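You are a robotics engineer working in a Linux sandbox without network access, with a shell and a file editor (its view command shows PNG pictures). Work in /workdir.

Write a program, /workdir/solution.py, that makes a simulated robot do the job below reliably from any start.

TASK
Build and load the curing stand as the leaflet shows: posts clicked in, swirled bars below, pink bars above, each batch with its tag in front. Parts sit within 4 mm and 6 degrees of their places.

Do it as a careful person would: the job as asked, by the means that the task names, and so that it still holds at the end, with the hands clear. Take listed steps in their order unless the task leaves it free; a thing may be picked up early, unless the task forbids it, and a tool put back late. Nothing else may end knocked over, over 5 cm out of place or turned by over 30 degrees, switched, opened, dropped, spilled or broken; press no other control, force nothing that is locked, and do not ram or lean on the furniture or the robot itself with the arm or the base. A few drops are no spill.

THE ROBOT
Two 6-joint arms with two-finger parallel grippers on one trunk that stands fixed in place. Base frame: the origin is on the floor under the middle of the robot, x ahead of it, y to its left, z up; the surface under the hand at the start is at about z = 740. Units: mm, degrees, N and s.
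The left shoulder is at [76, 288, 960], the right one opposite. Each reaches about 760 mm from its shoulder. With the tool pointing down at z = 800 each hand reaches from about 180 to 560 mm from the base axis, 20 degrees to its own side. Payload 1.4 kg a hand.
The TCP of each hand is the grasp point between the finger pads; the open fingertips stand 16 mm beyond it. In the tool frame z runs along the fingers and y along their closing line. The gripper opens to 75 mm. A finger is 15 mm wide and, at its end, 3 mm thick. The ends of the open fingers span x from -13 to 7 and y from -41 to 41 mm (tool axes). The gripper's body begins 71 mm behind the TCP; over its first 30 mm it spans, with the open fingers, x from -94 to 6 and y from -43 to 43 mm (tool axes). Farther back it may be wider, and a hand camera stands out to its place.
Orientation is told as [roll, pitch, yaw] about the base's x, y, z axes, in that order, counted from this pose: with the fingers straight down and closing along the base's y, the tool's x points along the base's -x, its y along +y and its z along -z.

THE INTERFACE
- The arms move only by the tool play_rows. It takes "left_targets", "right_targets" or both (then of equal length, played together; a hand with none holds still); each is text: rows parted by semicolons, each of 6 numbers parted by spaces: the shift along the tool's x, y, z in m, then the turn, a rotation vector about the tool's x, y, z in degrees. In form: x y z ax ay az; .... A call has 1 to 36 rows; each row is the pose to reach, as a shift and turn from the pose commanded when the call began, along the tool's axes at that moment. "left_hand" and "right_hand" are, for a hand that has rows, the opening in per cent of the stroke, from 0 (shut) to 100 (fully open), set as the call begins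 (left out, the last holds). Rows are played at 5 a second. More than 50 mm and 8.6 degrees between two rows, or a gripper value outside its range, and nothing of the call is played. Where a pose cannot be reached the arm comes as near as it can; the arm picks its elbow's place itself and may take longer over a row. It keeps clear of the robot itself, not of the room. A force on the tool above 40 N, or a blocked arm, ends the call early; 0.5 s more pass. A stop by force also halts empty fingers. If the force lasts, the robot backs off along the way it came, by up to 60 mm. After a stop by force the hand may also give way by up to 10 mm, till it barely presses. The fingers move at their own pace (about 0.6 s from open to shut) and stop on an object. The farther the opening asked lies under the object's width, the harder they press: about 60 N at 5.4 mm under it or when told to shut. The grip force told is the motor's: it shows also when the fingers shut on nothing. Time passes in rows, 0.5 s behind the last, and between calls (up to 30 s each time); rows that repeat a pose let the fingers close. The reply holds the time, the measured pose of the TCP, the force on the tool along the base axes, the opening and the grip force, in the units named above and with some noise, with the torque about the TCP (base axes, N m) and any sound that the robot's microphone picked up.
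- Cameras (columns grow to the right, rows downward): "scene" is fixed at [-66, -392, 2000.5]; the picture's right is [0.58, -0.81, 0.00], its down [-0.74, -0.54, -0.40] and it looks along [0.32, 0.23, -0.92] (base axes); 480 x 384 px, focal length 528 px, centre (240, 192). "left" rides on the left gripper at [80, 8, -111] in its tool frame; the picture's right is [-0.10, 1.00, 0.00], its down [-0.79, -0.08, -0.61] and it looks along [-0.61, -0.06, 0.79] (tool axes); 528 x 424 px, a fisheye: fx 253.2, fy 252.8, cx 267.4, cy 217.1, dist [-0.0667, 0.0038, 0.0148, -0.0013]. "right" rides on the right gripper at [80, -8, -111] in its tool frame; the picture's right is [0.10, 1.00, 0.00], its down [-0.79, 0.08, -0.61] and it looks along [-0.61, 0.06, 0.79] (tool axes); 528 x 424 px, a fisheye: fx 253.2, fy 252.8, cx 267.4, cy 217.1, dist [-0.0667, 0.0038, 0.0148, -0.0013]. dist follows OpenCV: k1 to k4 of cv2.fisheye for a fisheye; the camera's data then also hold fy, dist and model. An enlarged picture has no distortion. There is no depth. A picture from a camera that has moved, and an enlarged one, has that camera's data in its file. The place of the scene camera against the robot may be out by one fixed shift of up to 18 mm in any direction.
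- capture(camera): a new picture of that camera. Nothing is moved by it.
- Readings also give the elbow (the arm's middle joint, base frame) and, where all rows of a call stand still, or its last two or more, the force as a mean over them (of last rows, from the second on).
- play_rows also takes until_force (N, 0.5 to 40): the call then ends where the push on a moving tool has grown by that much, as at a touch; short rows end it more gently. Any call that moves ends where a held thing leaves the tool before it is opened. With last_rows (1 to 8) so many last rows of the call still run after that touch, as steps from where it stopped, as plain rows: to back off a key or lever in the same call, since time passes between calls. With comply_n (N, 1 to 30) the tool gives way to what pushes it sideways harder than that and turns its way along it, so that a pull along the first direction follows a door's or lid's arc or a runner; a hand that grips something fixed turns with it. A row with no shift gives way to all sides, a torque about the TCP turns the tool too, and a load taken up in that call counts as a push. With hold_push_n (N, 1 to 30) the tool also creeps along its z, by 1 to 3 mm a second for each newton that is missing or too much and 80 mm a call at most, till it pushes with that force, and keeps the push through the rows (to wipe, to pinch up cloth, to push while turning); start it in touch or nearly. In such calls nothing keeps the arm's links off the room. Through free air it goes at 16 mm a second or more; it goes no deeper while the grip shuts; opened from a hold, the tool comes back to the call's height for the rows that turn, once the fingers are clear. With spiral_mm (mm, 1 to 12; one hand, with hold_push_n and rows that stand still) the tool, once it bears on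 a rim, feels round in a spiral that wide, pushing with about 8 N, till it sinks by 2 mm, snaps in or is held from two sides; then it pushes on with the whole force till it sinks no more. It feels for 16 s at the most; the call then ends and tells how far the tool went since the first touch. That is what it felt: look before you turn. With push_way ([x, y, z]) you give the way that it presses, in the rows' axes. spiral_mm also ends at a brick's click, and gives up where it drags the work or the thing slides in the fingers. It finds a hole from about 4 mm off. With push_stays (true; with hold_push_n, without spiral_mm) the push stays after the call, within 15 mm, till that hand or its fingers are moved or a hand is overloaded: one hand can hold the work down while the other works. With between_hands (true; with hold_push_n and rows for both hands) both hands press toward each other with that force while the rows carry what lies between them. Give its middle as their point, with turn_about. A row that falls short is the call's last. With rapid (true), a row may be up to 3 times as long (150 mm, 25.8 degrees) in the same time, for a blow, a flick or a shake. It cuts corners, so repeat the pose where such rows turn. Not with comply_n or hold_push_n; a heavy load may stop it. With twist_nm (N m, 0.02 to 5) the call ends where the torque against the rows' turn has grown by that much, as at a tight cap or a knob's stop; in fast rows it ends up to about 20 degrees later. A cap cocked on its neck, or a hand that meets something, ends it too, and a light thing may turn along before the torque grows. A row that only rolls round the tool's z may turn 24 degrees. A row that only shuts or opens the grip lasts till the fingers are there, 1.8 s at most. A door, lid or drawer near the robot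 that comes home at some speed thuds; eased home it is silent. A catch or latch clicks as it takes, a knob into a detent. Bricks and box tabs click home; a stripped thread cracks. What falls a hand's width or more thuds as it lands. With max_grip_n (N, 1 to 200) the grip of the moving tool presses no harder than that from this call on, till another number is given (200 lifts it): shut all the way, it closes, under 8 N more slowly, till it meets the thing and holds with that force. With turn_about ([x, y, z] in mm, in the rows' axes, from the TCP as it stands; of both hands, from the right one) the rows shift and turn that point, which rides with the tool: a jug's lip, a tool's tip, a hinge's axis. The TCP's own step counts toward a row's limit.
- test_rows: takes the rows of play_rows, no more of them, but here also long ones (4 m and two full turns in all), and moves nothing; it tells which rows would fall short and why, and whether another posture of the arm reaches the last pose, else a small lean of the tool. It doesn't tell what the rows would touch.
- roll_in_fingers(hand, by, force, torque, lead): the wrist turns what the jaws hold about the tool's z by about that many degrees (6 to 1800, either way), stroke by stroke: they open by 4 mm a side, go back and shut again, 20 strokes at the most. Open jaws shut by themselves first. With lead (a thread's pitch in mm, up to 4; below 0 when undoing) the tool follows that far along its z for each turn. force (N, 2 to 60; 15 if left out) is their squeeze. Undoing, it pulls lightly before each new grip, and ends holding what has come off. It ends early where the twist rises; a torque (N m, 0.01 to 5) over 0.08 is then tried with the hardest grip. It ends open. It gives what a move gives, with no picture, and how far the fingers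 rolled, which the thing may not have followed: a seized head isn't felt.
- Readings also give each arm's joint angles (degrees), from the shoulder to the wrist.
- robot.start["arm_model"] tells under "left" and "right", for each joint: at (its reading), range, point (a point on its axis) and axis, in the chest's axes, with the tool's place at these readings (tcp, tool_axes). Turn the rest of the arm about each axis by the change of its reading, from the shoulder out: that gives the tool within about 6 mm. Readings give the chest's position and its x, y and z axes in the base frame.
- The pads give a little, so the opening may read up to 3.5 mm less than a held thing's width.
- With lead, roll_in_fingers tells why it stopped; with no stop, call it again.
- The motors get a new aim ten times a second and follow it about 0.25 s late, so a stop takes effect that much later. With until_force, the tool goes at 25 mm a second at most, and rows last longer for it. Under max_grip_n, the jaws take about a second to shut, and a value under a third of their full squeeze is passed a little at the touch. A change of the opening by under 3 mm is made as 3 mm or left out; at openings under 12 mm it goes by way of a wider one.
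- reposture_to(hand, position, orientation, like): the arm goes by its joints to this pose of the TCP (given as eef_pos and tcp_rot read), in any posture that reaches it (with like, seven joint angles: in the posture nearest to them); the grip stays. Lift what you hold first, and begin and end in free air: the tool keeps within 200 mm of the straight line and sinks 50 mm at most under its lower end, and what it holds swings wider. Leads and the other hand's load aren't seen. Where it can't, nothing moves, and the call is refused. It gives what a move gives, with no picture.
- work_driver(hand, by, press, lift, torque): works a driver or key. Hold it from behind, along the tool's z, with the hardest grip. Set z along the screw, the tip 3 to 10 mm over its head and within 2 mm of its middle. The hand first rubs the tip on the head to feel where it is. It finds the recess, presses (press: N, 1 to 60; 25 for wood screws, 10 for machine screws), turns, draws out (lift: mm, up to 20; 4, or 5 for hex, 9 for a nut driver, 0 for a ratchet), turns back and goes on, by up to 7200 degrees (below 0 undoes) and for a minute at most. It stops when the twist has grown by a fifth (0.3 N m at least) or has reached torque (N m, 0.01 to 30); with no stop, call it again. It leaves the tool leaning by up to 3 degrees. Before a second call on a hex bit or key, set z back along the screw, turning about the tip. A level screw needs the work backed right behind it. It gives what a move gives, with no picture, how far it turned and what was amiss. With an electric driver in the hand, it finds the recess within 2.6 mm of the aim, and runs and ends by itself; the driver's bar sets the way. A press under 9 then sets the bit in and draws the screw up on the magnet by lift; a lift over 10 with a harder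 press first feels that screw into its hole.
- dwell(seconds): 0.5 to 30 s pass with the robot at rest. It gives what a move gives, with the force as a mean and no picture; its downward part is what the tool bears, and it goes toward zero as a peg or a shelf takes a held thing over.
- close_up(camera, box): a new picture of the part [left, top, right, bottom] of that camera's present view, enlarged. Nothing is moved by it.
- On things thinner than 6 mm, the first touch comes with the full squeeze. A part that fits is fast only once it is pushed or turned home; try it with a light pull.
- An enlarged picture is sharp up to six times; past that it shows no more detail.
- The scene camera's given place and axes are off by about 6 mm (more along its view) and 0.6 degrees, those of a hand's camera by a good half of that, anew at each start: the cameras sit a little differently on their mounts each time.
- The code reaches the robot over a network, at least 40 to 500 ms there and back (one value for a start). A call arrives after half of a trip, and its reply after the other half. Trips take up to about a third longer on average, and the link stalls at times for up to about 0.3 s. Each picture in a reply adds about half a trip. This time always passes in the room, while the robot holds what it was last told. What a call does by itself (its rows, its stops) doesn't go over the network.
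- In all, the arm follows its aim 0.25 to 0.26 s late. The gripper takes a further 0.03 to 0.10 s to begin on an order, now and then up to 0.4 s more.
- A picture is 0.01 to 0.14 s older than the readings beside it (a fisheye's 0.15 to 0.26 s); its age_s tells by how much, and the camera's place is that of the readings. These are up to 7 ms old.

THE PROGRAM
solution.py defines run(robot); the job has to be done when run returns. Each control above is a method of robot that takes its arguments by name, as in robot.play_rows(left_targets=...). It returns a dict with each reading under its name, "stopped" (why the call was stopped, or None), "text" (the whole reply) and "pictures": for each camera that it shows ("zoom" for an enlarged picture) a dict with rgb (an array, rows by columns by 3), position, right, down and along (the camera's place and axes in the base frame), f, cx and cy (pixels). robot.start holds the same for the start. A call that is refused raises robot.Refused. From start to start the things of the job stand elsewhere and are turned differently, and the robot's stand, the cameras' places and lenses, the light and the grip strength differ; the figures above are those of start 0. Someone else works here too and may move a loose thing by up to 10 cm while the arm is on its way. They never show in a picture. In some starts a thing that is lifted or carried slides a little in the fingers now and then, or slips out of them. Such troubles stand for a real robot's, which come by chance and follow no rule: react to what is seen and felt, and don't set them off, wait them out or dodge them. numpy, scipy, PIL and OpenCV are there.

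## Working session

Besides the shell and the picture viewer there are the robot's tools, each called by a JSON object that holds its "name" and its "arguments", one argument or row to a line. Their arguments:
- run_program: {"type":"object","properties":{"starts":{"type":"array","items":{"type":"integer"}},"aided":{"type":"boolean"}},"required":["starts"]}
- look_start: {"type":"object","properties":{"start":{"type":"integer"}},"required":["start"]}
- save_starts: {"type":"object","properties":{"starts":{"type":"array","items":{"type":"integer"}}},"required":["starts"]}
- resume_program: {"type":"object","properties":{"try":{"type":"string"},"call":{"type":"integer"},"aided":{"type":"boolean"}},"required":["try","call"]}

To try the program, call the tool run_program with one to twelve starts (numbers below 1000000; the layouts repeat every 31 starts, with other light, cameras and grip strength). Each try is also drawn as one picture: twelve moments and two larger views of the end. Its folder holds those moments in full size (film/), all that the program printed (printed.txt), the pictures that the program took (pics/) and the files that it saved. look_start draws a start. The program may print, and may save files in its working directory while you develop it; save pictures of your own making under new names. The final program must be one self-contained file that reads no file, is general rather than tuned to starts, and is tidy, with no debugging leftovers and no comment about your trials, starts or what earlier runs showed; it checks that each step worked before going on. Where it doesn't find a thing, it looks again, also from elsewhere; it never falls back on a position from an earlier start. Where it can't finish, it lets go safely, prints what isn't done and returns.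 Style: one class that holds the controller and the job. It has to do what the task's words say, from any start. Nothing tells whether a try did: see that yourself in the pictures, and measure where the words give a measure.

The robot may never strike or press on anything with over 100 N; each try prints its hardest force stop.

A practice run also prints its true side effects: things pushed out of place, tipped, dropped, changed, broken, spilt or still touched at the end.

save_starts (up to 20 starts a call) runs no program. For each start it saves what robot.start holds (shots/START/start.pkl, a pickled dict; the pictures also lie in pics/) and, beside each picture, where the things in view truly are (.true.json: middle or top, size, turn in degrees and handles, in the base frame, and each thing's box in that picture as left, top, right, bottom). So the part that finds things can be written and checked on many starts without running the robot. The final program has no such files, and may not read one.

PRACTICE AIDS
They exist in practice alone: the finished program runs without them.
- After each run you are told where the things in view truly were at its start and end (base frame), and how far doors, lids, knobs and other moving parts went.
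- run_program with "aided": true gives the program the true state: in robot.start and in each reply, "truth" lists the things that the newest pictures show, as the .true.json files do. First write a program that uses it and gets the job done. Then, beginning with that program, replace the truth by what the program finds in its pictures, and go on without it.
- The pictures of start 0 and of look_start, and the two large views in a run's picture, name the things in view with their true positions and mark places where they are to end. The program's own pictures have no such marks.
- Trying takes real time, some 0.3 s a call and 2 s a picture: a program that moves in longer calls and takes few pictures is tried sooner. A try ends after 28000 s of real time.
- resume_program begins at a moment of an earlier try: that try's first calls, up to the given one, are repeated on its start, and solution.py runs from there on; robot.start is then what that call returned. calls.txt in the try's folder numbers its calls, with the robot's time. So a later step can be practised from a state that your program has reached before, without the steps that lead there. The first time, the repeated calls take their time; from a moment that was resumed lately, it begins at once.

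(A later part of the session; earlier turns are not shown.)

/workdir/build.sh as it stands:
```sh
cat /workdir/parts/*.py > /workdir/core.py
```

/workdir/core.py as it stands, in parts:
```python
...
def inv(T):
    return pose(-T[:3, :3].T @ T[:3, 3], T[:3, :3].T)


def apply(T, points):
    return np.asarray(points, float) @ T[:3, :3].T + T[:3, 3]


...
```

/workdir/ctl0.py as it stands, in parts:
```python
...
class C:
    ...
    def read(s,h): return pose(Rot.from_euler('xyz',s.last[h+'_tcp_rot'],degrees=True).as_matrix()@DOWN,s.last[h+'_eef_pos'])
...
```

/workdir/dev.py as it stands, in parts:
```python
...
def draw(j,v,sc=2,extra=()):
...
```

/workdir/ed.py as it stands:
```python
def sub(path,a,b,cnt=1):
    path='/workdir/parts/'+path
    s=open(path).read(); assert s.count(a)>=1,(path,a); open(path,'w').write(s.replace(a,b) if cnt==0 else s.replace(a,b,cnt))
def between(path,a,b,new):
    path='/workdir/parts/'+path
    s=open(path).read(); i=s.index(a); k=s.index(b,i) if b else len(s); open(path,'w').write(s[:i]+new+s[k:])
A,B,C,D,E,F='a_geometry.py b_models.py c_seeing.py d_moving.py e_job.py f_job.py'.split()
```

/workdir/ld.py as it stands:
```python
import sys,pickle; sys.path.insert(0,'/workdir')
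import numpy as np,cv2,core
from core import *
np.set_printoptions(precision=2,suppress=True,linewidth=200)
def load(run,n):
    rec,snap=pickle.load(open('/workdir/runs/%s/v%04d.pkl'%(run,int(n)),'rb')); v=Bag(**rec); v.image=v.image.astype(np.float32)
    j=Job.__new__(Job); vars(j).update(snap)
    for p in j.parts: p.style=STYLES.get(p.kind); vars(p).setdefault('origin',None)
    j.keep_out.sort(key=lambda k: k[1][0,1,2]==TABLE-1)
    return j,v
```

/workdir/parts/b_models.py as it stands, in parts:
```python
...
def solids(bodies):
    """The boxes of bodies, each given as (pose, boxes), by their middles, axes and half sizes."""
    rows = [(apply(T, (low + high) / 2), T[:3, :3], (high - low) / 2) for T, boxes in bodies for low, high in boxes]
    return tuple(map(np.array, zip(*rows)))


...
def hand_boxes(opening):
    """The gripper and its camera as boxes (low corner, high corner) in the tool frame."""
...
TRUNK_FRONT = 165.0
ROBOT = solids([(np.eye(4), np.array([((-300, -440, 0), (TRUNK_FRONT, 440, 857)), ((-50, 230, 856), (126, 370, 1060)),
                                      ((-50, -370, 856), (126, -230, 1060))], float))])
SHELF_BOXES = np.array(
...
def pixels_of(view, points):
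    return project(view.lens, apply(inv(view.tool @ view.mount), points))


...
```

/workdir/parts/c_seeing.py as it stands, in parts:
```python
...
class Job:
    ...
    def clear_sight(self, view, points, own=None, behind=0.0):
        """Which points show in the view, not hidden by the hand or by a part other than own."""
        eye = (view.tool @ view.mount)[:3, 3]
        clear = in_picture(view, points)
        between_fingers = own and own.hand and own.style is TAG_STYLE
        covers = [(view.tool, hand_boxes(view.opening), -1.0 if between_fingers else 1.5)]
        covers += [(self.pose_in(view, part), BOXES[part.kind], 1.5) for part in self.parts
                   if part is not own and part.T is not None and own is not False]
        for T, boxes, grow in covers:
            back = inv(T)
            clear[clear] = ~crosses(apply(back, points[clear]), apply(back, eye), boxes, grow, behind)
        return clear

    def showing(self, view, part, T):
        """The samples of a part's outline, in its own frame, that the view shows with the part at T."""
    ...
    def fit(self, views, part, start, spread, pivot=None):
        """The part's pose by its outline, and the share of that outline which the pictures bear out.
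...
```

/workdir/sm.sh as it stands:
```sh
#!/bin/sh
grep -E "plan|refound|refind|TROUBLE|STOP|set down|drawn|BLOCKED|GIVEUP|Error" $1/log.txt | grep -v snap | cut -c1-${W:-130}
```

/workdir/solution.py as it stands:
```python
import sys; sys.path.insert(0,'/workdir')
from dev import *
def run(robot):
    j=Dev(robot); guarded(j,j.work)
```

View /workdir/v/m.jpg

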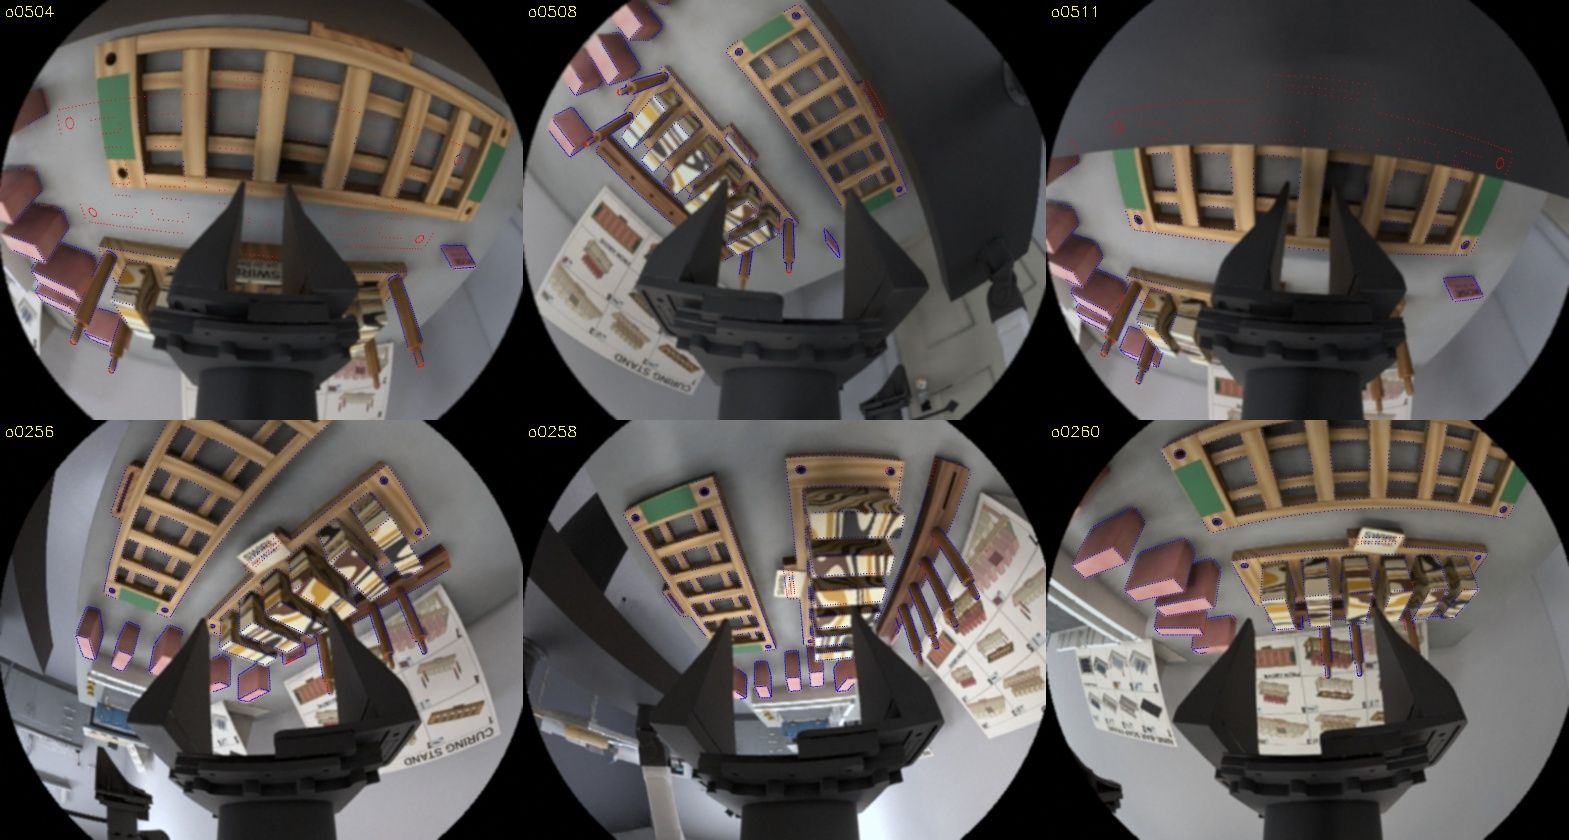

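```bash
cd /workdir && cat > e31.py <<'EOF'
from ed import *
sub(B,'''ROBOT = solids([(np.eye(4), np.array([((-300, -440, 0), (TRUNK_FRONT, 440, 857)), ((-50, 230, 856), (126, 370, 1060)),
                                      ((-50, -370, 856), (126, -230, 1060))], float))])''','''TRUNK = np.array([((-300, -440, 0), (TRUNK_FRONT, 440, 857))], float)
SHOULDERS = np.array([((-50, 230, 856), (126, 370, 1060)), ((-50, -370, 856), (126, -230, 1060))], float)
ROBOT = solids([(np.eye(4), TRUNK), (np.eye(4), SHOULDERS)])''')
sub(C,'''        covers = [(view.tool, hand_boxes(view.opening), -1.0 if between_fingers else 1.5)]''','''        covers = [(view.tool, hand_boxes(view.opening), -1.0 if between_fingers else 1.5), (view.tool @ inv(view.read), TRUNK, 0)]''')
sub(C,"not hidden by the hand or by a part other than own","not hidden by the hand, the trunk or a part other than own")
EOF
python3 e31.py && sh build.sh && cat > ttr.py <<'EOF'
from ld import *
import glob,dev
far=core.TRUNK-[1000,0,0]; near=core.TRUNK.copy(); ims=[]
cases=[('058_start165',511),('058_start165',519)]
for r in sorted(glob.glob('runs/058_start*')):
    for l in open(r+'/log.txt'):
        w=l.split()
        if len(w)>5 and w[2]=='look' and float(w[4][1:])<215 and float(w[6][:-1])<850 and int(w[0])>25: cases.append((r[5:],int(w[0]))); break
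for r,n in cases:
    j,v=load(r,n); out=[]
    p=min((p for p in j.parts if p.T is not None and p.hand is None),key=lambda p:np.linalg.norm(p.T[:2,3]-v.tool[:2,3]))
    for core.TRUNK in (far,near):
        T,s=j.fit([v],p,p.T,(2,2,.5,.2,.2,1)); out.append('%d %.2f'%(len(j.showing(v,p,T)),s))
    print(r,n,p.kind,p.T[:2,3],'cam',(v.read@v.mount)[:3,3],out)
    im=dev.draw(j,v,1); X=v.tool@inv(v.read)
    for u in pixels_of(v,apply(X,[(165,y,857) for y in range(-440,441,3)])): cv2.circle(im,(int(u[0]),int(u[1])),1,(0,255,0),-1)
    ims.append(im)
cv2.imwrite('v/m.jpg',np.vstack([np.hstack(ims[i:i+3]) for i in (0,3)]))
EOF
python3 ttr.py
```

```text
058_start165 511 green shelf [214.83 -15.24] cam [146.1  -21.38 913.06] ['514 0.53', '270 1.00']
058_start165 519 green shelf [215.1  -15.36] cam [135.54 -70.14 909.  ] ['512 0.42', '214 0.99']
058_start165 26 swirled bar [204.14 219.19] cam [222.47  97.28 902.32] ['88 0.77', '88 0.77']
058_start166 210 swirled bar [175.27 268.35] cam [225.88 138.01 931.46] ['104 0.86', '104 0.86']
058_start167 180 swirled bar [193.11 204.43] cam [233.19 327.47 864.54] ['84 0.93', '84 0.93']
058_start168 61 swirled bar [202.5  346.36] cam [223.79 220.62 907.48] ['87 0.89', '87 0.89']
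058_start169 241 swirled bar [200.76 324.57] cam [244.1  193.64 910.67] ['80 0.99', '80 0.99']
058_start171 30 swirled bar [212.82 312.28] cam [244.04 200.54 905.37] ['78 0.86', '78 0.86']
058_start172 196 swirled bar [183.93 288.71] cam [231.33 178.27 909.27] ['88 0.97', '88 0.97']
058_start173 193 swirled bar [205.37 147.39] cam [239.6  243.14 941.51] ['99 0.94', '99 0.94']
058_start186 121 swirled bar [460.94 142.14] cam [276.98 256.44 839.16] ['0 0.00', '0 0.00']
```

View /workdir/v/m.jpg

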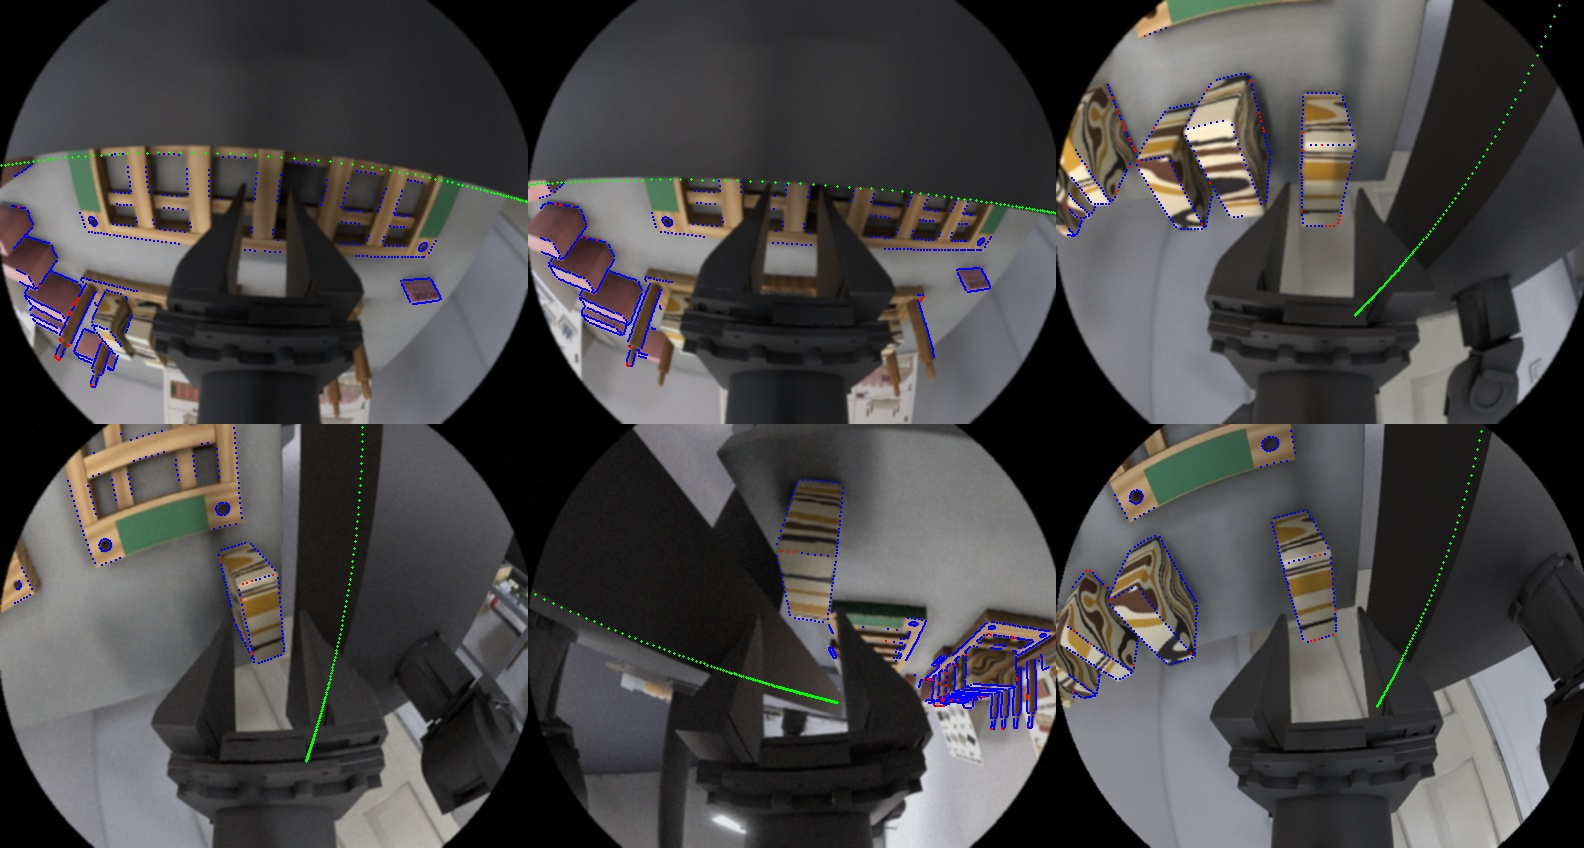

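```bash
cd /workdir && sh build.sh && cat mkres.sh && ls runs/058_start165 | grep ck | tail -20 && sh sm.sh runs/058_start165 | tail -30
```

```text
#!/bin/sh
# mkres.sh CKPATH 'python statement using j' : writes a resume wrapper as solution.py
cat > solution.py <<EOF
import sys; sys.path.insert(0,'/workdir')
from dev import *
def run(robot):
    j=Dev.restore(robot,'/workdir/runs/$1.pkl')
    def go():
        $2
    guarded(j,go)
EOF
ck0258_swirl_tag.pkl
ck0300_rose_tag.pkl
ck0332_post.pkl
ck0381_post.pkl
ck0424_post.pkl
ck0467_post.pkl
ck0502_green_shelf.pkl
ck0504_trouble.pkl
ck0508_green_shelf.pkl
ck0511_trouble.pkl
ck0515_green_shelf.pkl
ck0521_trouble.pkl
ck0525_green_shelf.pkl
ck0531_trouble.pkl
ck0535_trouble.pkl
ck0536_trouble.pkl
ck0537_trouble.pkl
ck0538_trouble.pkl
ck0539_trouble.pkl
ck0541_end.pkl
171 331 plan swirled bar 9 left turn 0 0 tilt 10.00 lean 0 at [0.00 0.00 13.0] open 52 spare 8 [12.0 20.0] J3 69.29
184 361 STOP stopped in row 20 (left hand): the held thing left the tool; the commanded pose is now the measured one [] 0.50
184 361 TROUBLE the swirled bar slipped out
191 382 refound flat swirled bar 0.83 [446.9 163.9 754.0] 24.72 [('swirled bar', 0.0), ('swirled bar', 0.0), ('flat swirled bar', 
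191 382 plan flat swirled bar 9 left turn 0 0 tilt 45.00 lean 0 at [-21.5 0.00 8.0] open 73 spare 8 [6.5 6.9] J3 124.62
204 449 set down [1.94 0.22 0.27 0.27 -0.16 0.23] [0.20 -0.40 4.4]
207 454 plan tall swirled bar 9 left turn 0 0 tilt 45.00 lean 0 at [-10.0 0.00 24.0] open 52 spare 8 [12.0 20.0] J3 133.88
225 498 set down [2.06 1.82 0.95 0.73 -0.57 0.02] [-1.30 -0.60 4.1]
228 504 plan swirled bar 9 left turn 180 0 tilt 10.00 lean 0 at [0.00 0.00 13.0] open 52 spare 8 [12.0 20.0] J3 94.98
258 561 plan swirl tag 19 left turn 0 0 tilt 20.00 lean -6 at [0.00 0.00 13.0] open 60 spare 8 [3.8 3.0] J3 69.78
300 614 plan rose tag 20 right turn 0 0 tilt 25.00 lean 0 at [0.00 -15.0 13.0] open 27 spare 8 [12.0 5.9] J3 60.51
332 679 plan post 6 left turn -36.04 -27.18 tilt 29.00 lean 0 at [0.00 0.00 68.0] open 40 spare 8 [7.4 6.9] J3 60.70
381 768 plan post 3 right turn 14.81 12.25 tilt 15.00 lean 0 at [0.00 0.00 68.0] open 36 spare 8 [8.0 7.0] J3 52.44
424 843 plan post 5 left turn -40.15 -33.26 tilt 36.00 lean 0 at [0.00 0.00 68.0] open 40 spare 8 [7.3 11.6] J3 60.32
467 924 plan post 4 right turn 20.15 15.61 tilt 22.00 lean 0 at [0.00 0.00 68.0] open 40 spare 8 [8.7 20.0] J3 61.62
502 995 plan green shelf 1 right turn 0 0 tilt 0.00 lean 0 at [0.00 0.00 14.0] open 26 spare 2.50 [5.0 5.0] J3 114.93
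504 1003 TROUBLE the green shelf is not where it was
508 1016 refind green shelf 0.94 [-43.3 48.3 2.23 0.31 0.63 -0.29]
508 1016 plan green shelf 1 right turn 0 0 tilt -5.00 lean 0 at [0.00 0.00 14.0] open 26 spare 2.50 [5.0 4.7] J3 109.39
511 1027 TROUBLE the green shelf is not where it was
515 1040 plan green shelf 1 right turn 0 0 tilt 0.00 lean 0 at [0.00 -48.0 14.0] open 29 spare 4 [5.0 5.1] J3 123.19
521 1055 TROUBLE the green shelf is not where it was
525 1069 plan green shelf 1 right turn 0 0 tilt -5.00 lean 0 at [0.00 -48.0 14.0] open 26 spare 4 [5.0 4.8] J3 119.59
531 1084 TROUBLE the green shelf is not where it was
535 1097 TROUBLE no arm reaches
536 1097 TROUBLE no arm reaches
537 1097 TROUBLE no arm reaches
538 1097 TROUBLE no arm reaches
539 1097 TROUBLE no arm reaches
539 1097 GIVEUP no arm reaches
```

```bash
cd /workdir && cat parts/f_job.py
```

```text
    # ------------------------------------------------------------ planning a transfer

    def grasps(self, part, goal, awkward):
        """Ways to hold a part, the likeliest first; awkward ones (1 or 2) are off its middle, by the fingertips or steep.

        Each gives the hand, the part's turn at the pick and at the goal (it looks the same either way),
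        the tool's pose in the part's frame, and how far the tool leans sideways at the pick."""
        def grasp(tilt, shift=(0, 0, 0), yaw=0):
            R = tool_turn(yaw, tilt)
            return pose(np.array([0, 0, part.style.height]) + shift - R @ PAD, R)

        def bearing(hand, T):
            return np.degrees(np.arctan2(*(T[:3, 3] - shoulder(hand))[1::-1])) - heading(T)

        hands = sorted(SIDE, key=lambda hand: -SIDE[hand] * (part.T[1, 3] + goal[1, 3]))
        if part.kind == 'post':
            swings = (0, 25, -25, 50, -50)
            return [(hand, bearing(hand, part.T) + a, bearing(hand, goal) + b, grasp(tilt), 0)
                    for tilt, hand, b, a in product((43, 50) if awkward else (15, 22, 29, 36), hands, swings, swings)]
        if part.kind == 'green shelf':
            return [(hand, 0, 0, grasp(tilt, (0, 48 * SIDE[hand] if awkward else 0, 0)), 0)
                    for tilt, hand in product((10, 5, 15, 0, 20, -5), hands)]
        if part.style is FACE_STYLE:
            return [(hand, 0, 0, grasp(tilt, (0, -15, 0), 90), -lean) for lean, tilt, hand in
                    product((15, 18) if awkward else (0, 3, 6, 9, 12), (35, 40, 10, 0) if awkward == 2 else (25, 20, 30), hands)]
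        if 'tag' in part.kind:
            return [(hand, 0, 0, grasp(tilt), lean) for lean, tilt, hand in
                    product((3, -3, 9, -9) if awkward else (0, 6, -6), (20, 25, 15, 30, 32.5, 35, 40), hands)]
        if awkward == 2 and part.base is not self.table:
            return []
        if awkward < 2 and abs(goal[2, 0]) > 0.5:       # a fallen bar is held near the end that is to come up
            end = goal[2, 0] * (BOXES[part.kind][0, 1, 0] - 20)
            return [(hand, flip, 0, grasp(tilt, (end, 0, 0)), lean) for lean, tilt, hand, flip in
                    product((7, -7, 12, -12) if awkward else (0,), (45, 50, 40) if end < 0 else (-30, -35, -25), hands, (0, 180))]
        higher = 9 if awkward and part.style is not FLAT_STYLE else 0
        shifts, tilts = [(x, 0, higher) for x in (0, -20, 20, -31, 31)[:1 + 2 * awkward]], (10, 20, 0, 28, -10, 35)
        if awkward == 2:
            hands.sort(key=lambda hand: -SIDE[hand] * part.T[1, 3])
            return [(hand, flip, 0, grasp(tilt, shift), lean) for hand, lean, shift, tilt, flip in
                    product(hands, (17, -17, 21, -21), shifts, tilts, (0, 180))]
        return [(hand, flip, 0, grasp(tilt, shift), lean) for lean, shift, tilt, hand, flip in
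                product((0, 7, -7, 14, -14), shifts, tilts, hands, (0, 180))]

    def in_reach(self, plan, spare):
        """Whether the arm reaches both ends of a plan with that much to spare."""
        pick, place, entry = self.ends(plan)
        return all(self.reaches(plan.hand, tool, margin + spare) for tool, margin in (
            (pick, 2), (place, 4), (entry, 3), (raised(pick, plan.part.style.clear), -1), (raised(entry, 15), 1)))

    def ends(self, plan):
        """The tool's poses at the pick, at the seat and at the seat's mouth; a brushing grasp only draws its bar out."""
        if plan.brushing:
            return (plan.part.T @ plan.taking,) * 3
        return (plan.part.T @ plan.taking, plan.base.T @ plan.seat @ plan.grasp,
                plan.base.T @ self.mouth(plan.part.kind, plan.seat) @ plan.grasp)

    @staticmethod
    def leeway(plan, opening):
        """How far fingers so wide open stay from the part as they pass it, and from its neighbours."""
        points, itself = hand_points(opening), solids([(plan.part.T, BOXES[plan.part.kind])])
        tools = [raised(plan.part.T @ plan.taking, z) for z in (0, 10, 20)]
        return (min(gap(apply(T, points[points[:, 2] > 12] if plan.brushing else points), itself) for T in tools),
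                gap(apply(tools[0], points[points[:, 2] > -55]), plan.others))

    def fits(self, plan, spare):
        """Whether the hand has room at both ends of a plan, with that much to spare."""
        style = plan.part.style
        openings, berth = (plan.opening, style.width + 8, style.width), max(spare - style.room, 0)
        rooms = (self.clearance(plan.hand, raised(T, z), hand_points(opening), plan.others, berth)
                 for T, opening in zip(self.ends(plan), openings) for z in (0, 15, 30))
        return (self.leeway(plan, plan.opening)[0] >= min(2.2 + spare / 3, 3.8, style.room)
                and all(room >= min(spare, style.room) for room in rooms))

    def feasible(self, plan):
        """Whether a plan can be carried out; it is given the opening that leaves the fingers most leeway."""
        part, ends = plan.part, self.ends(plan)[:2]
        if (any(joint_margin(joints(plan.hand, T)) < -12 for T in ends)
                or any(np.allclose(plan.taking, T) for T in part.failed) or not self.in_reach(plan, plan.spare)):
            return False
        for plan.opening in sorted(np.minimum(part.style.width + OPENINGS, 75), key=lambda wide: -min(self.leeway(plan, wide))):
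            if self.fits(plan, plan.spare):
                start, goal = (raised(T, part.style.depth + 10) for T in ends)
                carried = self.loaded_hand(part, inv(plan.grasp))
                return plan.brushing or self.route(plan.hand, start, goal, carried, plan.others) is not None
        return False

    def plan(self, parts, base, *seats, demands=DEMANDS):
        """A way to bring one of the parts to one of the seats on the base, with room to spare if there is any; else None."""
        for (spare, awkward), part, seat in product(demands, parts, seats):
            others, brushing = self.obstacles(part), awkward == 2 and 'bar' in part.kind
            for hand, turn, end_turn, grasp, lean in self.grasps(part, base.T @ seat, awkward):
                pivot = apply(grasp, PAD) - (0, 0, 14 * brushing)
                leaning = nudged(pose(pivot), np.r_[0, 0, 0, lean * np.cross(grasp[:3, 1], [0, 0, 1])]) @ pose(-pivot)
                plan = Bag(hand=hand, part=part, base=base, seat=seat @ pose(R=rz(end_turn)), turn=pose(R=rz(turn)), grasp=grasp,
                           taking=pose(R=rz(turn)) @ leaning @ grasp, spare=spare, others=others, brushing=brushing)
                if self.feasible(plan):
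                    self.note('plan', part.kind, part.number, hand, 'turn', turn, end_turn, 'tilt', np.degrees(np.arcsin(grasp[:3, 2] @ np.cross(grasp[:3, 1], [0, 0, 1]))), 'lean', lean, 'at', pivot, 'open', plan.opening, 'spare', spare, self.leeway(plan, plan.opening), 'J3', self.posture(hand, raised(self.ends(plan)[0], part.style.clear))[2])
                    return plan
        return None

    # ------------------------------------------------------------ taking and setting parts

    def follow(self, view, part):
        """Refits a part that stands where it was last seen; False if it is not there."""
        if part.number < len(self.marks):
            return view.support.get(part.kind, 0) > 0.7
        fits, view.tool = [], self.true_pose(view.hand)
        for wide in (1, 3):
            T, support = self.fit([view], part, part.T, part.style.spread * wide)
            self.note('follow', part.kind, part.number, offset(part.T, T), support)
            fits.append((support - 0.02 * (wide - 1), T))
            if support > 0.8:
                break
        support, T = max(fits, key=lambda fit: fit[0])
        if support <= PROOF[plain(part.kind)]:
            return False
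        if part.base is self.rack:      # its seat there is known, so the fit serves this view alone
            part.T = T
        else:
            self.set_at(part, part.base, T)
        return True

    def approach(self, plan):
        """Looks at the part from just above it; False if the plan no longer suits what is seen."""
        hand, part, style = plan.hand, plan.part, plan.part.style
        self.travel(hand, raised(part.T @ plan.taking, style.clear), plan.opening)
        view = self.look(hand)
        if not self.follow(view, part):
            part.failed.append(plan.taking)
            raise Trouble('the %s is not where it was' % part.kind, part)
        for other in self.parts:
            if (other is not part and other.T is not None and other.base is self.table
                    and np.linalg.norm(offset(other.T, part.T)[:3]) < 90):
                self.follow(view, other)
        plan.others = self.obstacles(part)
        astray, spare = offset(view.tool, raised(part.T @ plan.taking, style.clear))[:3], 0.6 * min(plan.spare, 5)
        return np.linalg.norm(astray) < 12 and self.in_reach(plan, spare) and self.fits(plan, spare)

    def check_grip(self, view, part, hanging):
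        """Refits the held part: as a rule it has hardly moved; else it has turned or, if it hangs free, slid down."""
        play, start, best = part.style.play, view.tool @ part.grip, 0.5
        wide = np.maximum(3 * play, (4, 0, 0, 0, 6, 0))
        for slide, spread, enough in ((0, play, 1), (6, play, 0.88), (12, play, 0.88), (0, wide, 0.6), (10, wide, 0.6)):
            if best < enough and (hanging or not slide):
                T, support = self.fit([view], part, raised(start, -slide), spread, apply(view.tool, PAD))
                if support > best + 0.07:
                    self.note('grip', part.kind, offset(start, T), support)
                    part.grip, best = inv(view.tool) @ T, support

    def sight(self, view, part, base, hanging=False):
        """Measures the held part and its base in one view; gives the base's pose as the tool's readings would have it."""
        view.tool = self.true_pose(part.hand)
        self.check_grip(view, part, hanging)
        under = self.fit([view], base, base.T, (1.5, 1.5, 2, 0.3, 0.3, 0.3))[0]
        if part.style.narrow:
            close, start, pad = self.enlarged(view, self.foot(part)), view.tool @ part.grip, apply(view.tool, PAD)
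            T, support = self.fit([close], part, start, part.style.fine, pad)
            for shift in part.style.mixups if support < 0.8 else ():
                loose = np.maximum(part.style.fine, (1.5, 0, 1.5, 0, 1.5, 0) if part.kind == 'post' else (0, 0, 0, 0, 3, 0))
                other, share = self.fit([close], part, start @ pose(shift), loose, pad)
                T, support = (other, share) if share > support + 0.12 else (T, support)
            under = self.fit([close], base, under, (0.3, 0.3, 0.03, 0.01, 0.01, 0.02))[0]
            self.note('close', offset(view.tool @ part.grip, T), offset(base.T, under)[:3], support)
            self.zoomed(close, part, T, base, under)
            part.grip = inv(view.tool) @ T
        return under

    def zoomed(self, *a):
        pass

    def foot(self, part):
        return apply(self.true_pose(part.hand) @ part.grip, (0, 0, -part.style.foot))

    def poise(self, plan, shift):
        """Brings the fingers over the part; where they have little leeway, a look shows whether they have come there."""
        hand, part = plan.hand, plan.part
        for _ in range(3):
            before = self.reading(hand)
            self.trim(hand, shift @ part.T @ plan.taking, 1.5 * GRASP_SLACK)
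            if min(self.leeway(plan, plan.opening)) > 7.5 or np.linalg.norm(offset(before, self.reading(hand))[:2]) < 0.5:
                return
            if not self.follow(self.look(hand), part):
                raise Trouble('the %s is not where it was' % part.kind, part)
            self.note('poise', offset(shift @ part.T @ plan.taking, self.true_pose(hand)))

    def take(self, plan):
        hand, part, style, aside = plan.hand, plan.part, plan.part.style, np.zeros(3)

        def pick(height=0.0):
            return raised(part.T @ plan.taking, height)

        for _ in range(3):
            self.poise(plan, pose(aside + (0, 0, style.clear)))
            self.glide(hand, [raised(self.true_pose(hand), pick()[2, 3] - self.true_pose(hand)[2, 3])], 15)
            miss, across = offset(pick(), self.true_pose(hand)), unit(pick()[:3, 1] * [1, 1, 0])
            if miss[2] < 9:
                break
            self.note('BLOCKED', miss)
            aside = across * np.clip((aside - 0.6 * miss[:3]) @ across, -3, 3)
            self.glide(hand, [pose(aside) @ pick(style.clear)], 15)
        else:
            part.failed.append(plan.taking)
            raise Trouble('the fingers do not pass the %s' % part.kind, part)
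        self.trim(hand, pick(), GRASP_SLACK, pulses=5)
        self.note('at grasp', offset(pick(), self.true_pose(hand)))
        step = offset(inv(plan.taking) @ plan.turn, inv(self.true_pose(hand)) @ part.T @ plan.turn) * [1, 0, 1, 0, 1, 0]
        self.set_fingers(hand, 0, style.force)
        self.note('closed', self.opening(hand), self.reply[hand + '_grip_force'])
        excess = self.opening(hand) - style.width
        if plan.brushing or not -0.5 * style.width < excess < (1 if 'bar' in part.kind else 2):
            if 'bar' in part.kind and part.base is self.table and -4 < excess < 8:
                self.draw_out(plan)
            part.failed.append(plan.taking)
            self.set_fingers(hand, plan.opening)
            self.glide(hand, [pick(style.clear)], 15)
            raise Trouble('the fingers have no good hold of the %s' % part.kind, part)
        plan.source, from_table, part.origin = pick(), part.base is self.table, (part.base, part.seat)
        part.hand, part.grip, part.base, part.done = hand, nudged(inv(plan.grasp), step), None, False
        if part.kind == 'swirled bar':
            view = self.look(hand)
            if from_table:
                self.find_foot(view, part)
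            self.learn_stripes(view, part)
        self.glide(hand, [raised(plan.source, style.depth + 10)], 8)

    def draw_out(self, plan):
        """Shifts a bar that leaning fingers pinch askew away from the trunk and its neighbours, to be taken squarely there."""
        hand, bar, start = plan.hand, plan.part, self.true_pose(plan.hand)
        carried, others = np.r_[self.loaded_hand(bar, inv(start) @ bar.T), hand_points(plan.opening)], self.neighbours(bar)

        def leeway(step):
            return gap(apply(pose(step + (0, 0, 8)) @ start, carried), plan.others)

        def room(step):
            place = bar.T[:3, 3] + step
            return gap(place[None], others, 120.0) + 3 * min(place[0] - TRUNK_FRONT, 90)

        steps = [rz(way) @ (far, 0, 0) for far, way in product((30, 22, 15, 10), range(0, 360, 30))]
        least = min(4, leeway(np.zeros(3)))
        free = [s for s in steps if min(leeway(s), leeway(s / 2)) >= least and self.reaches(hand, pose(s) @ start, 1)]
        step = max(free, key=room, default=np.zeros(3))
        self.glide(hand, [pose(share * step + (0, 0, z)) @ start for share, z in ((0, 3), (1, 3), (1, 0))], 8)
< truncated lines 243-315 >
...slid', force, apply(inv(place), start), (self.foot(post) - start) @ place[:3, :3])
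            if (self.foot(post) - start) @ ahead > 2.5:
                break
        upright = pose(self.foot(post) + [0, 0, PEG_DOWN - 3], place[:3, :3])
        self.glide(hand, [upright @ inv(post.grip)], 2.5, push=0.5 * ahead - [0, 0, 5])
        miss = self.miss(post, self.sight(self.capture(hand), post, self.bottom) @ inv(self.bottom.T) @ place)
        self.note('in', self.miss(post, place), 'seen', miss, self.reply[hand + '_wrist_force'])
        return miss[2] < PEG_DOWN - 4 and np.linalg.norm(miss[:2]) < 5

    def click_home(self, post, place):
        """Presses a post that stands in its hole, ever harder, till it clicks."""
        hand = post.hand
        self.glide(hand, [place @ inv(post.grip)], 6)
        self.note('down', self.miss(post, place), self.reply[hand + '_wrist_force'])
        q, force = self.angles(hand), 0
        for more in (10, 17, 21, 25, 29, 33):
            pressed = self.press(hand, q, np.r_[np.linspace(force, more, 4)[1:], more, more])
            force, clicked = more, 'snap' in self.reply['text']
            self.note('press', force, self.miss(post, place), self.reply[hand + '_wrist_force'], clicked)
            if clicked or not pressed:
                break
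        if pressed:
            self.press(hand, self.angles(hand), np.linspace(force, 0, 6)[1:])
        return clicked

    def put(self, part, base, seat):
        """Lands the held part lightly on its seat, time and again and ever farther from the middle, until it goes in."""
        hand, style, mouth = part.hand, part.style, self.mouth(part.kind, seat)
        self.travel(hand, raised(self.hover(part, base.T @ mouth), 6))
        outward = unit((seat[:3, 3] - apply(inv(base.T), shoulder(hand)))[:2])
        for x, y, yaw in SEARCH * style.stride + np.r_[style.ahead * outward, 0]:
            self.line_up(part, base, nudged(mouth, np.array([x, y, 0, 0, 0, yaw])), style.slack)
            if part.kind == 'post':
                if self.feel_in(part, base.T @ seat) and self.click_home(part, base.T @ seat):
                    return
            elif self.land(part, base, mouth) and self.lower(part, base, seat):
                return
            height = self.miss(part, base.T @ mouth)[2]
            if height < -4 or part.kind == 'post':
                self.glide(hand, [raised(self.true_pose(hand), HOVER + 4 - height)], 10)
            else:
                self.swing(hand, max(HOVER + 2 - height, 5))
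        raise Trouble('the %s does not go in' % part.kind)

    def stand(self, tag, seat):
        """Sets a tag down between the barely open fingers, and rights it with them till it is seen to stand by itself."""
        hand = tag.hand
        self.travel(hand, raised(self.table.T @ seat, 16) @ inv(tag.grip))
        for height in (8, 1.5):
            self.look(hand)
            self.trim(hand, raised(self.table.T @ seat, height) @ inv(tag.grip), np.array([4, 4, 1.5, 0.7, 0.7, 3]), pulses=6)
        self.note('stand', self.miss(tag, self.table.T @ seat), self.reply[hand + '_wrist_force'])
        for _ in range(6):
            self.set_fingers(hand, CAGE)
            self.play(hand, [self.aim[hand]] * 3)
            view = self.capture(hand)
            close = self.enlarged(view, self.foot(tag))
            T, support = self.fit([close], tag, view.tool @ tag.grip, (1, 1, 1.5, 0.5, 2, 0.5), self.foot(tag))
            self.note('cage', self.opening(hand), offset(view.tool @ tag.grip, T), np.degrees(T[2, 0]), support)
            if support > 0.7 and abs(T[2, 0]) < np.radians(1.3):
                return
            self.set_fingers(hand, 0)
        raise Trouble('the %s does not stand' % tag.kind)

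    def set_down(self, bar, seat):
        """Sets a fallen bar on the table, turned over its end."""
        hand = bar.hand
        self.travel(hand, raised(self.table.T @ seat, 20) @ inv(bar.grip))
        self.check_grip(self.look(hand), bar, True)
        self.trim(hand, raised(self.table.T @ seat, 10) @ inv(bar.grip), np.array([5, 5, 3, 1.5, 1.5, 3]), pulses=6)
        self.glide(hand, [raised(self.table.T @ seat, -4) @ inv(bar.grip)], 6)
        self.note('set down', self.miss(bar, self.table.T @ seat), self.reply[hand + '_wrist_force'])

    def lower(self, part, base, seat):
        """Lowers a part that has entered its seat and says whether it has reached the bottom."""
        hand = part.hand
        for beyond in (2, 7):
            self.glide(hand, [raised(base.T @ seat, -beyond) @ inv(part.grip)], 6)
            self.note('down', self.miss(part, base.T @ seat), self.reply[hand + '_wrist_force'])
            if self.miss(part, base.T @ seat)[2] < 1.5:
                break
        miss = self.miss(part, self.sight(self.capture(hand), part, base) @ seat)
        self.note('seen', miss)
        return self.sits(part.kind, miss)

    @staticmethod
    def sits(kind, miss):
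        """Whether a part that misses its seat by so much is down in it at every corner."""
        rise = miss[2] + np.radians(np.abs(miss[3:5])) @ BOXES[kind][:, 1, 1::-1].max(0)
        limit = 3.5 if kind == 'green shelf' else 5.5       # smaller parts sink the rest of the way by themselves
        return -limit < miss[2] and rise < limit and np.linalg.norm(miss[:2]) < 4 and np.abs(miss[3:]).max() < 5

    def let_go(self, part, base, seat):
        """Opens the fingers, draws back and sees whether the part sits in its place."""
        hand, style = part.hand, part.style
        if base is self.table:
            T, across = inv(base.T) @ self.true_pose(hand) @ part.grip, 90
            if abs(seat[2, 0]) > 0.5:
                posture, across = ('tall ', 0) if style is FLAT_STYLE else ('', 90)
                self.rename(part, posture + plain(part.kind))
            seat = pose((*T[:2, 3], seat[2, 3]), rz(heading(T @ pose(R=rz(90))) - across))
        part.hand = part.stripes = None
        self.set_in(part, base, seat)
        self.set_fingers(hand, style.width + (22 if base is self.table else 9))
        if part is self.green:
            self.doubt(part, 5 * LYING, afresh=True)
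        self.doubt(self.bottom, LYING)
        self.glide(hand, [raised(self.true_pose(hand), style.clear)], 12)
        view = self.look(hand)
        if part.kind != 'post':
            self.check_seat(view, part)
        part.done = base is not self.table

    def check_seat(self, view, part):
        """Raises Trouble unless the part is seen in its seat; another pose has to fit clearly better to be believed."""
        fits = [self.fit([view], part, part.T, spread) for spread in ((1, 1, 0.5, 0.5, 1, 1), (2, 2, 4, 4, 4, 3))]
        T, support = max(fits, key=lambda fit: fit[1] + 0.2 * self.sits(part.kind, offset(part.T, fit[0])))
        self.note('result', part.kind, offset(part.T, T), support)
        if support < PROOF[plain(part.kind)] - 0.1:
            raise Trouble('the %s is not seen in its place' % part.kind, part)
        if not self.sits(part.kind, offset(part.T, T)):
            self.set_at(part, part.base, T)
            raise Trouble('the %s sits badly' % part.kind)

    def transfer(self, planner):
        """Carries out what the planner proposes, asking it anew where a close look shows things otherwise."""
        if not self.held(self.task.hand):
            for _ in range(5):
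                plan = planner()
                if plan is None:
                    raise Trouble('no arm reaches')
                self.task = plan
                self.checkpoint(plan.part.kind.replace(' ', '_'))
                if self.approach(plan):
                    break
            self.take(plan)
        part, base, seat = self.task.part, self.task.base, self.task.seat
        if base is not self.table:
            self.put(part, base, seat)
        elif 'tag' in part.kind:
            self.stand(part, seat)
        else:
            self.set_down(part, seat)
        self.let_go(part, base, seat)

    # ------------------------------------------------------------ the leaflet's steps

    def next_bar(self, shelf, kind):
        """Fills the pockets from the far end; a pocket beyond the first arm's reach is served by way of a nearer one.

        A fallen bar is cleared off a shelf at once; on the table it waits till there is most room."""
        seats, bars = [pose((0, y, POCKET_FLOOR + BAR[2])) for y in POCKETS], self.of_kind(kind)
        fallen = sorted(self.of_kind('tall ' + kind) + self.of_kind('flat ' + kind), key=lambda bar: bar.base is self.table)
        if fallen and fallen[0].base is not self.table:
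            return self.righting(fallen[0])
        loose = sorted((bar for bar in bars if not bar.done), key=lambda bar: (bar.base is not shelf, bar.T[0, 3]))
        filled = {np.abs(POCKETS - bar.seat[1, 3]).argmin(): bar for bar in bars if bar.done}
        side = 1 if kind == BATCH['left'] else -1
        empty = sorted((k for k in range(6) if k not in filled), key=lambda k: side * k)
        passing = [bar for k, bar in filled.items() if side * k > side * empty[0]]
        plan = self.plan(passing + loose, shelf, seats[empty[0]])
        for k in empty[1:]:
            plan = plan or self.plan(loose, shelf, seats[k])
        for bar in fallen:
            plan = plan or self.righting(bar)
        return plan

    def righting(self, bar):
        """A plan to turn a fallen bar over its end onto a free spot, or else to take it there as it lies.

        A flat bar comes to stand tall, a tall one as it should."""
        spots, others = lattice((250, -330, TABLE), (450, 330, TABLE), 50) + (0, self.bottom.T[1, 3], 0), self.neighbours(bar)
        spots = sorted(spots, key=lambda p: 0.03 * np.linalg.norm(p - bar.T[:3, 3]) - gap(p[None], others, 120.0))
        chosen = [spots[0]]
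        for p in spots[:20]:
            if len(chosen) < 3 and np.linalg.norm(chosen - p, axis=1).min() > 90:
                chosen.append(p)
        back, (long, _, high) = inv(self.table.T), BOXES[bar.kind][0, 1]
        turned = [back @ pose(p + (0, 0, long), rz(yaw) @ ry(pitch))
                  for p, pitch, yaw in product(chosen, (90, -90), range(-120, 121, 30))]
        return (self.plan([bar], self.table, *turned, demands=DEMANDS[:5])
                or self.plan([bar], self.table, *(back @ pose(p + (0, 0, high)) for p in chosen)))

    def next_post(self):
        posts = self.of_kind('post')
        x, y = HOLES[sum(post.done for post in posts)]
        loose = sorted((post for post in posts if not post.done), key=lambda post: (post.base is self.rack, -y * post.T[1, 3]))
        return self.plan(loose, self.bottom, pose((x, y, SHELF_TOP)))

    def aside(self, tag):
        """A plan to stand a tag on the table: where the swirled bars were, or else beyond the pink ones."""
        def spots(xs, ys, yaws):
            return [pose((x, self.bottom.T[1, 3] + y, TABLE + TAG[2]), rz(yaw)) for y, x, yaw in product(ys, xs, yaws)]

        obstacles, room = self.obstacles(tag), lattice((-25, -35, 0), (25, 35, 30), 10)
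        beyond = spots(range(355, 480, 20), range(-380, -345, 5), (-90,))
        beyond.sort(key=lambda T: -gap(apply(T, room), obstacles, 40.0))
        return self.plan([tag], self.table, *(inv(self.table.T) @ T for T in spots((325,), (245,), (0,)) + beyond[:3]))

    def fill(self, kind, planner, finished=lambda part: part.done):
        """Transfers parts till all of a kind are finished; after a mishap it looks and begins the transfer anew."""
        troubles = 0
        for _ in range(30):
            if all(finished(part) for part in self.parts if plain(part.kind) == kind):
                return
            try:
                self.transfer(planner)
            except Trouble as trouble:
                self.note('TROUBLE', trouble)
                self.checkpoint('trouble')
                troubles += 1
                if troubles > 8:
                    raise
                self.recover(trouble.missing)
        raise Trouble('the work on the %ss makes no headway' % kind)

    def recover(self, missing):
        """Draws the working hand up, and looks for what has gone missing."""
        hand, tool = self.task.hand, self.true_pose(self.task.hand)
        for rise in 45, 30, 15:
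            if tool[2, 3] + rise < 960 and self.reaches(hand, raised(tool, rise), 0):
                self.glide(hand, [raised(tool, rise)], 12)
                break
        if missing is None:
            self.look(hand)
        elif missing.number < len(self.marks):
            self.refind_mark(missing, hand)
        else:
            self.refind_part(missing, hand)

    def give_up(self):
        """Sets what is held down where it came from, and takes the hands away."""
        hand, part = self.task.hand, self.held(self.task.hand)
        if part:
            with suppress(Trouble):
                self.travel(hand, raised(self.task.source, part.style.depth + 10))
                self.glide(hand, [self.task.source], 8)
            part.hand = None
            self.set_fingers(hand, part.style.width + 12)
            self.glide(hand, [raised(self.true_pose(hand), part.style.clear)], 12)
        self.rest()

    def rest(self):
        for hand in SIDE:
            self.travel(hand, REST[hand])

    def checkpoint(self, name):
        pass

    def build(self):
        bottom, green, slot = self.bottom, self.green, pose((SLOT_X, 0, SLOT_FLOOR + TAG[2]))
        swirl_tag, rose_tag = self.of_kind('swirl tag'), self.of_kind('rose tag')
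        self.fill('swirled bar', lambda: self.next_bar(bottom, 'swirled bar'))
        self.fill('swirl tag', lambda: self.plan(swirl_tag, bottom, slot))
        # The built stand bars the way to the rack, so the rose tag waits on the table for its turn.
        rose_tag[0].style = FACE_STYLE
        self.fill('rose tag', lambda: self.aside(rose_tag[0]), lambda tag: tag.base is self.table)
        rose_tag[0].style = TAG_STYLE
        self.fill('post', self.next_post)
        self.fill('green shelf', lambda: self.plan([green], bottom, pose((0, 0, SHELF_TOP + POST_BODY))))
        self.fill('pink bar', lambda: self.next_bar(green, 'pink bar'))
        self.fill('rose tag', lambda: self.plan(rose_tag, green, slot))
        self.rest()

    def work(self):
        try:
            self.survey()
            self.build()
        except (Trouble, self.robot.Refused) as trouble:
            self.note('GIVEUP', trouble)
            undone = Counter(PARTS) - Counter(part.kind for part in self.parts if part.done)
            listed = ', '.join('%s (%d)' % item for item in undone.items()) or 'nothing'
            print('Stopped because %s. Not in place: %s.' % (trouble, listed))
            with suppress(Trouble, self.robot.Refused):
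                self.give_up()
        else:
            print('The stand is built and loaded.')


def run(robot):
    Job(robot).work()
```

```bash
cd /workdir && sh mkres.sh 058_start165/ck0504_trouble "j.recover(j.green); j.fill('green shelf', lambda: j.plan([j.green], j.bottom, pose((0,0,SHELF_TOP+POST_BODY))))" && cat solution.py
```

```text
import sys; sys.path.insert(0,'/workdir')
from dev import *
def run(robot):
    j=Dev.restore(robot,'/workdir/runs/058_start165/ck0504_trouble.pkl')
    def go():
        j.recover(j.green); j.fill('green shelf', lambda: j.plan([j.green], j.bottom, pose((0,0,SHELF_TOP+POST_BODY))))
    guarded(j,go)
```

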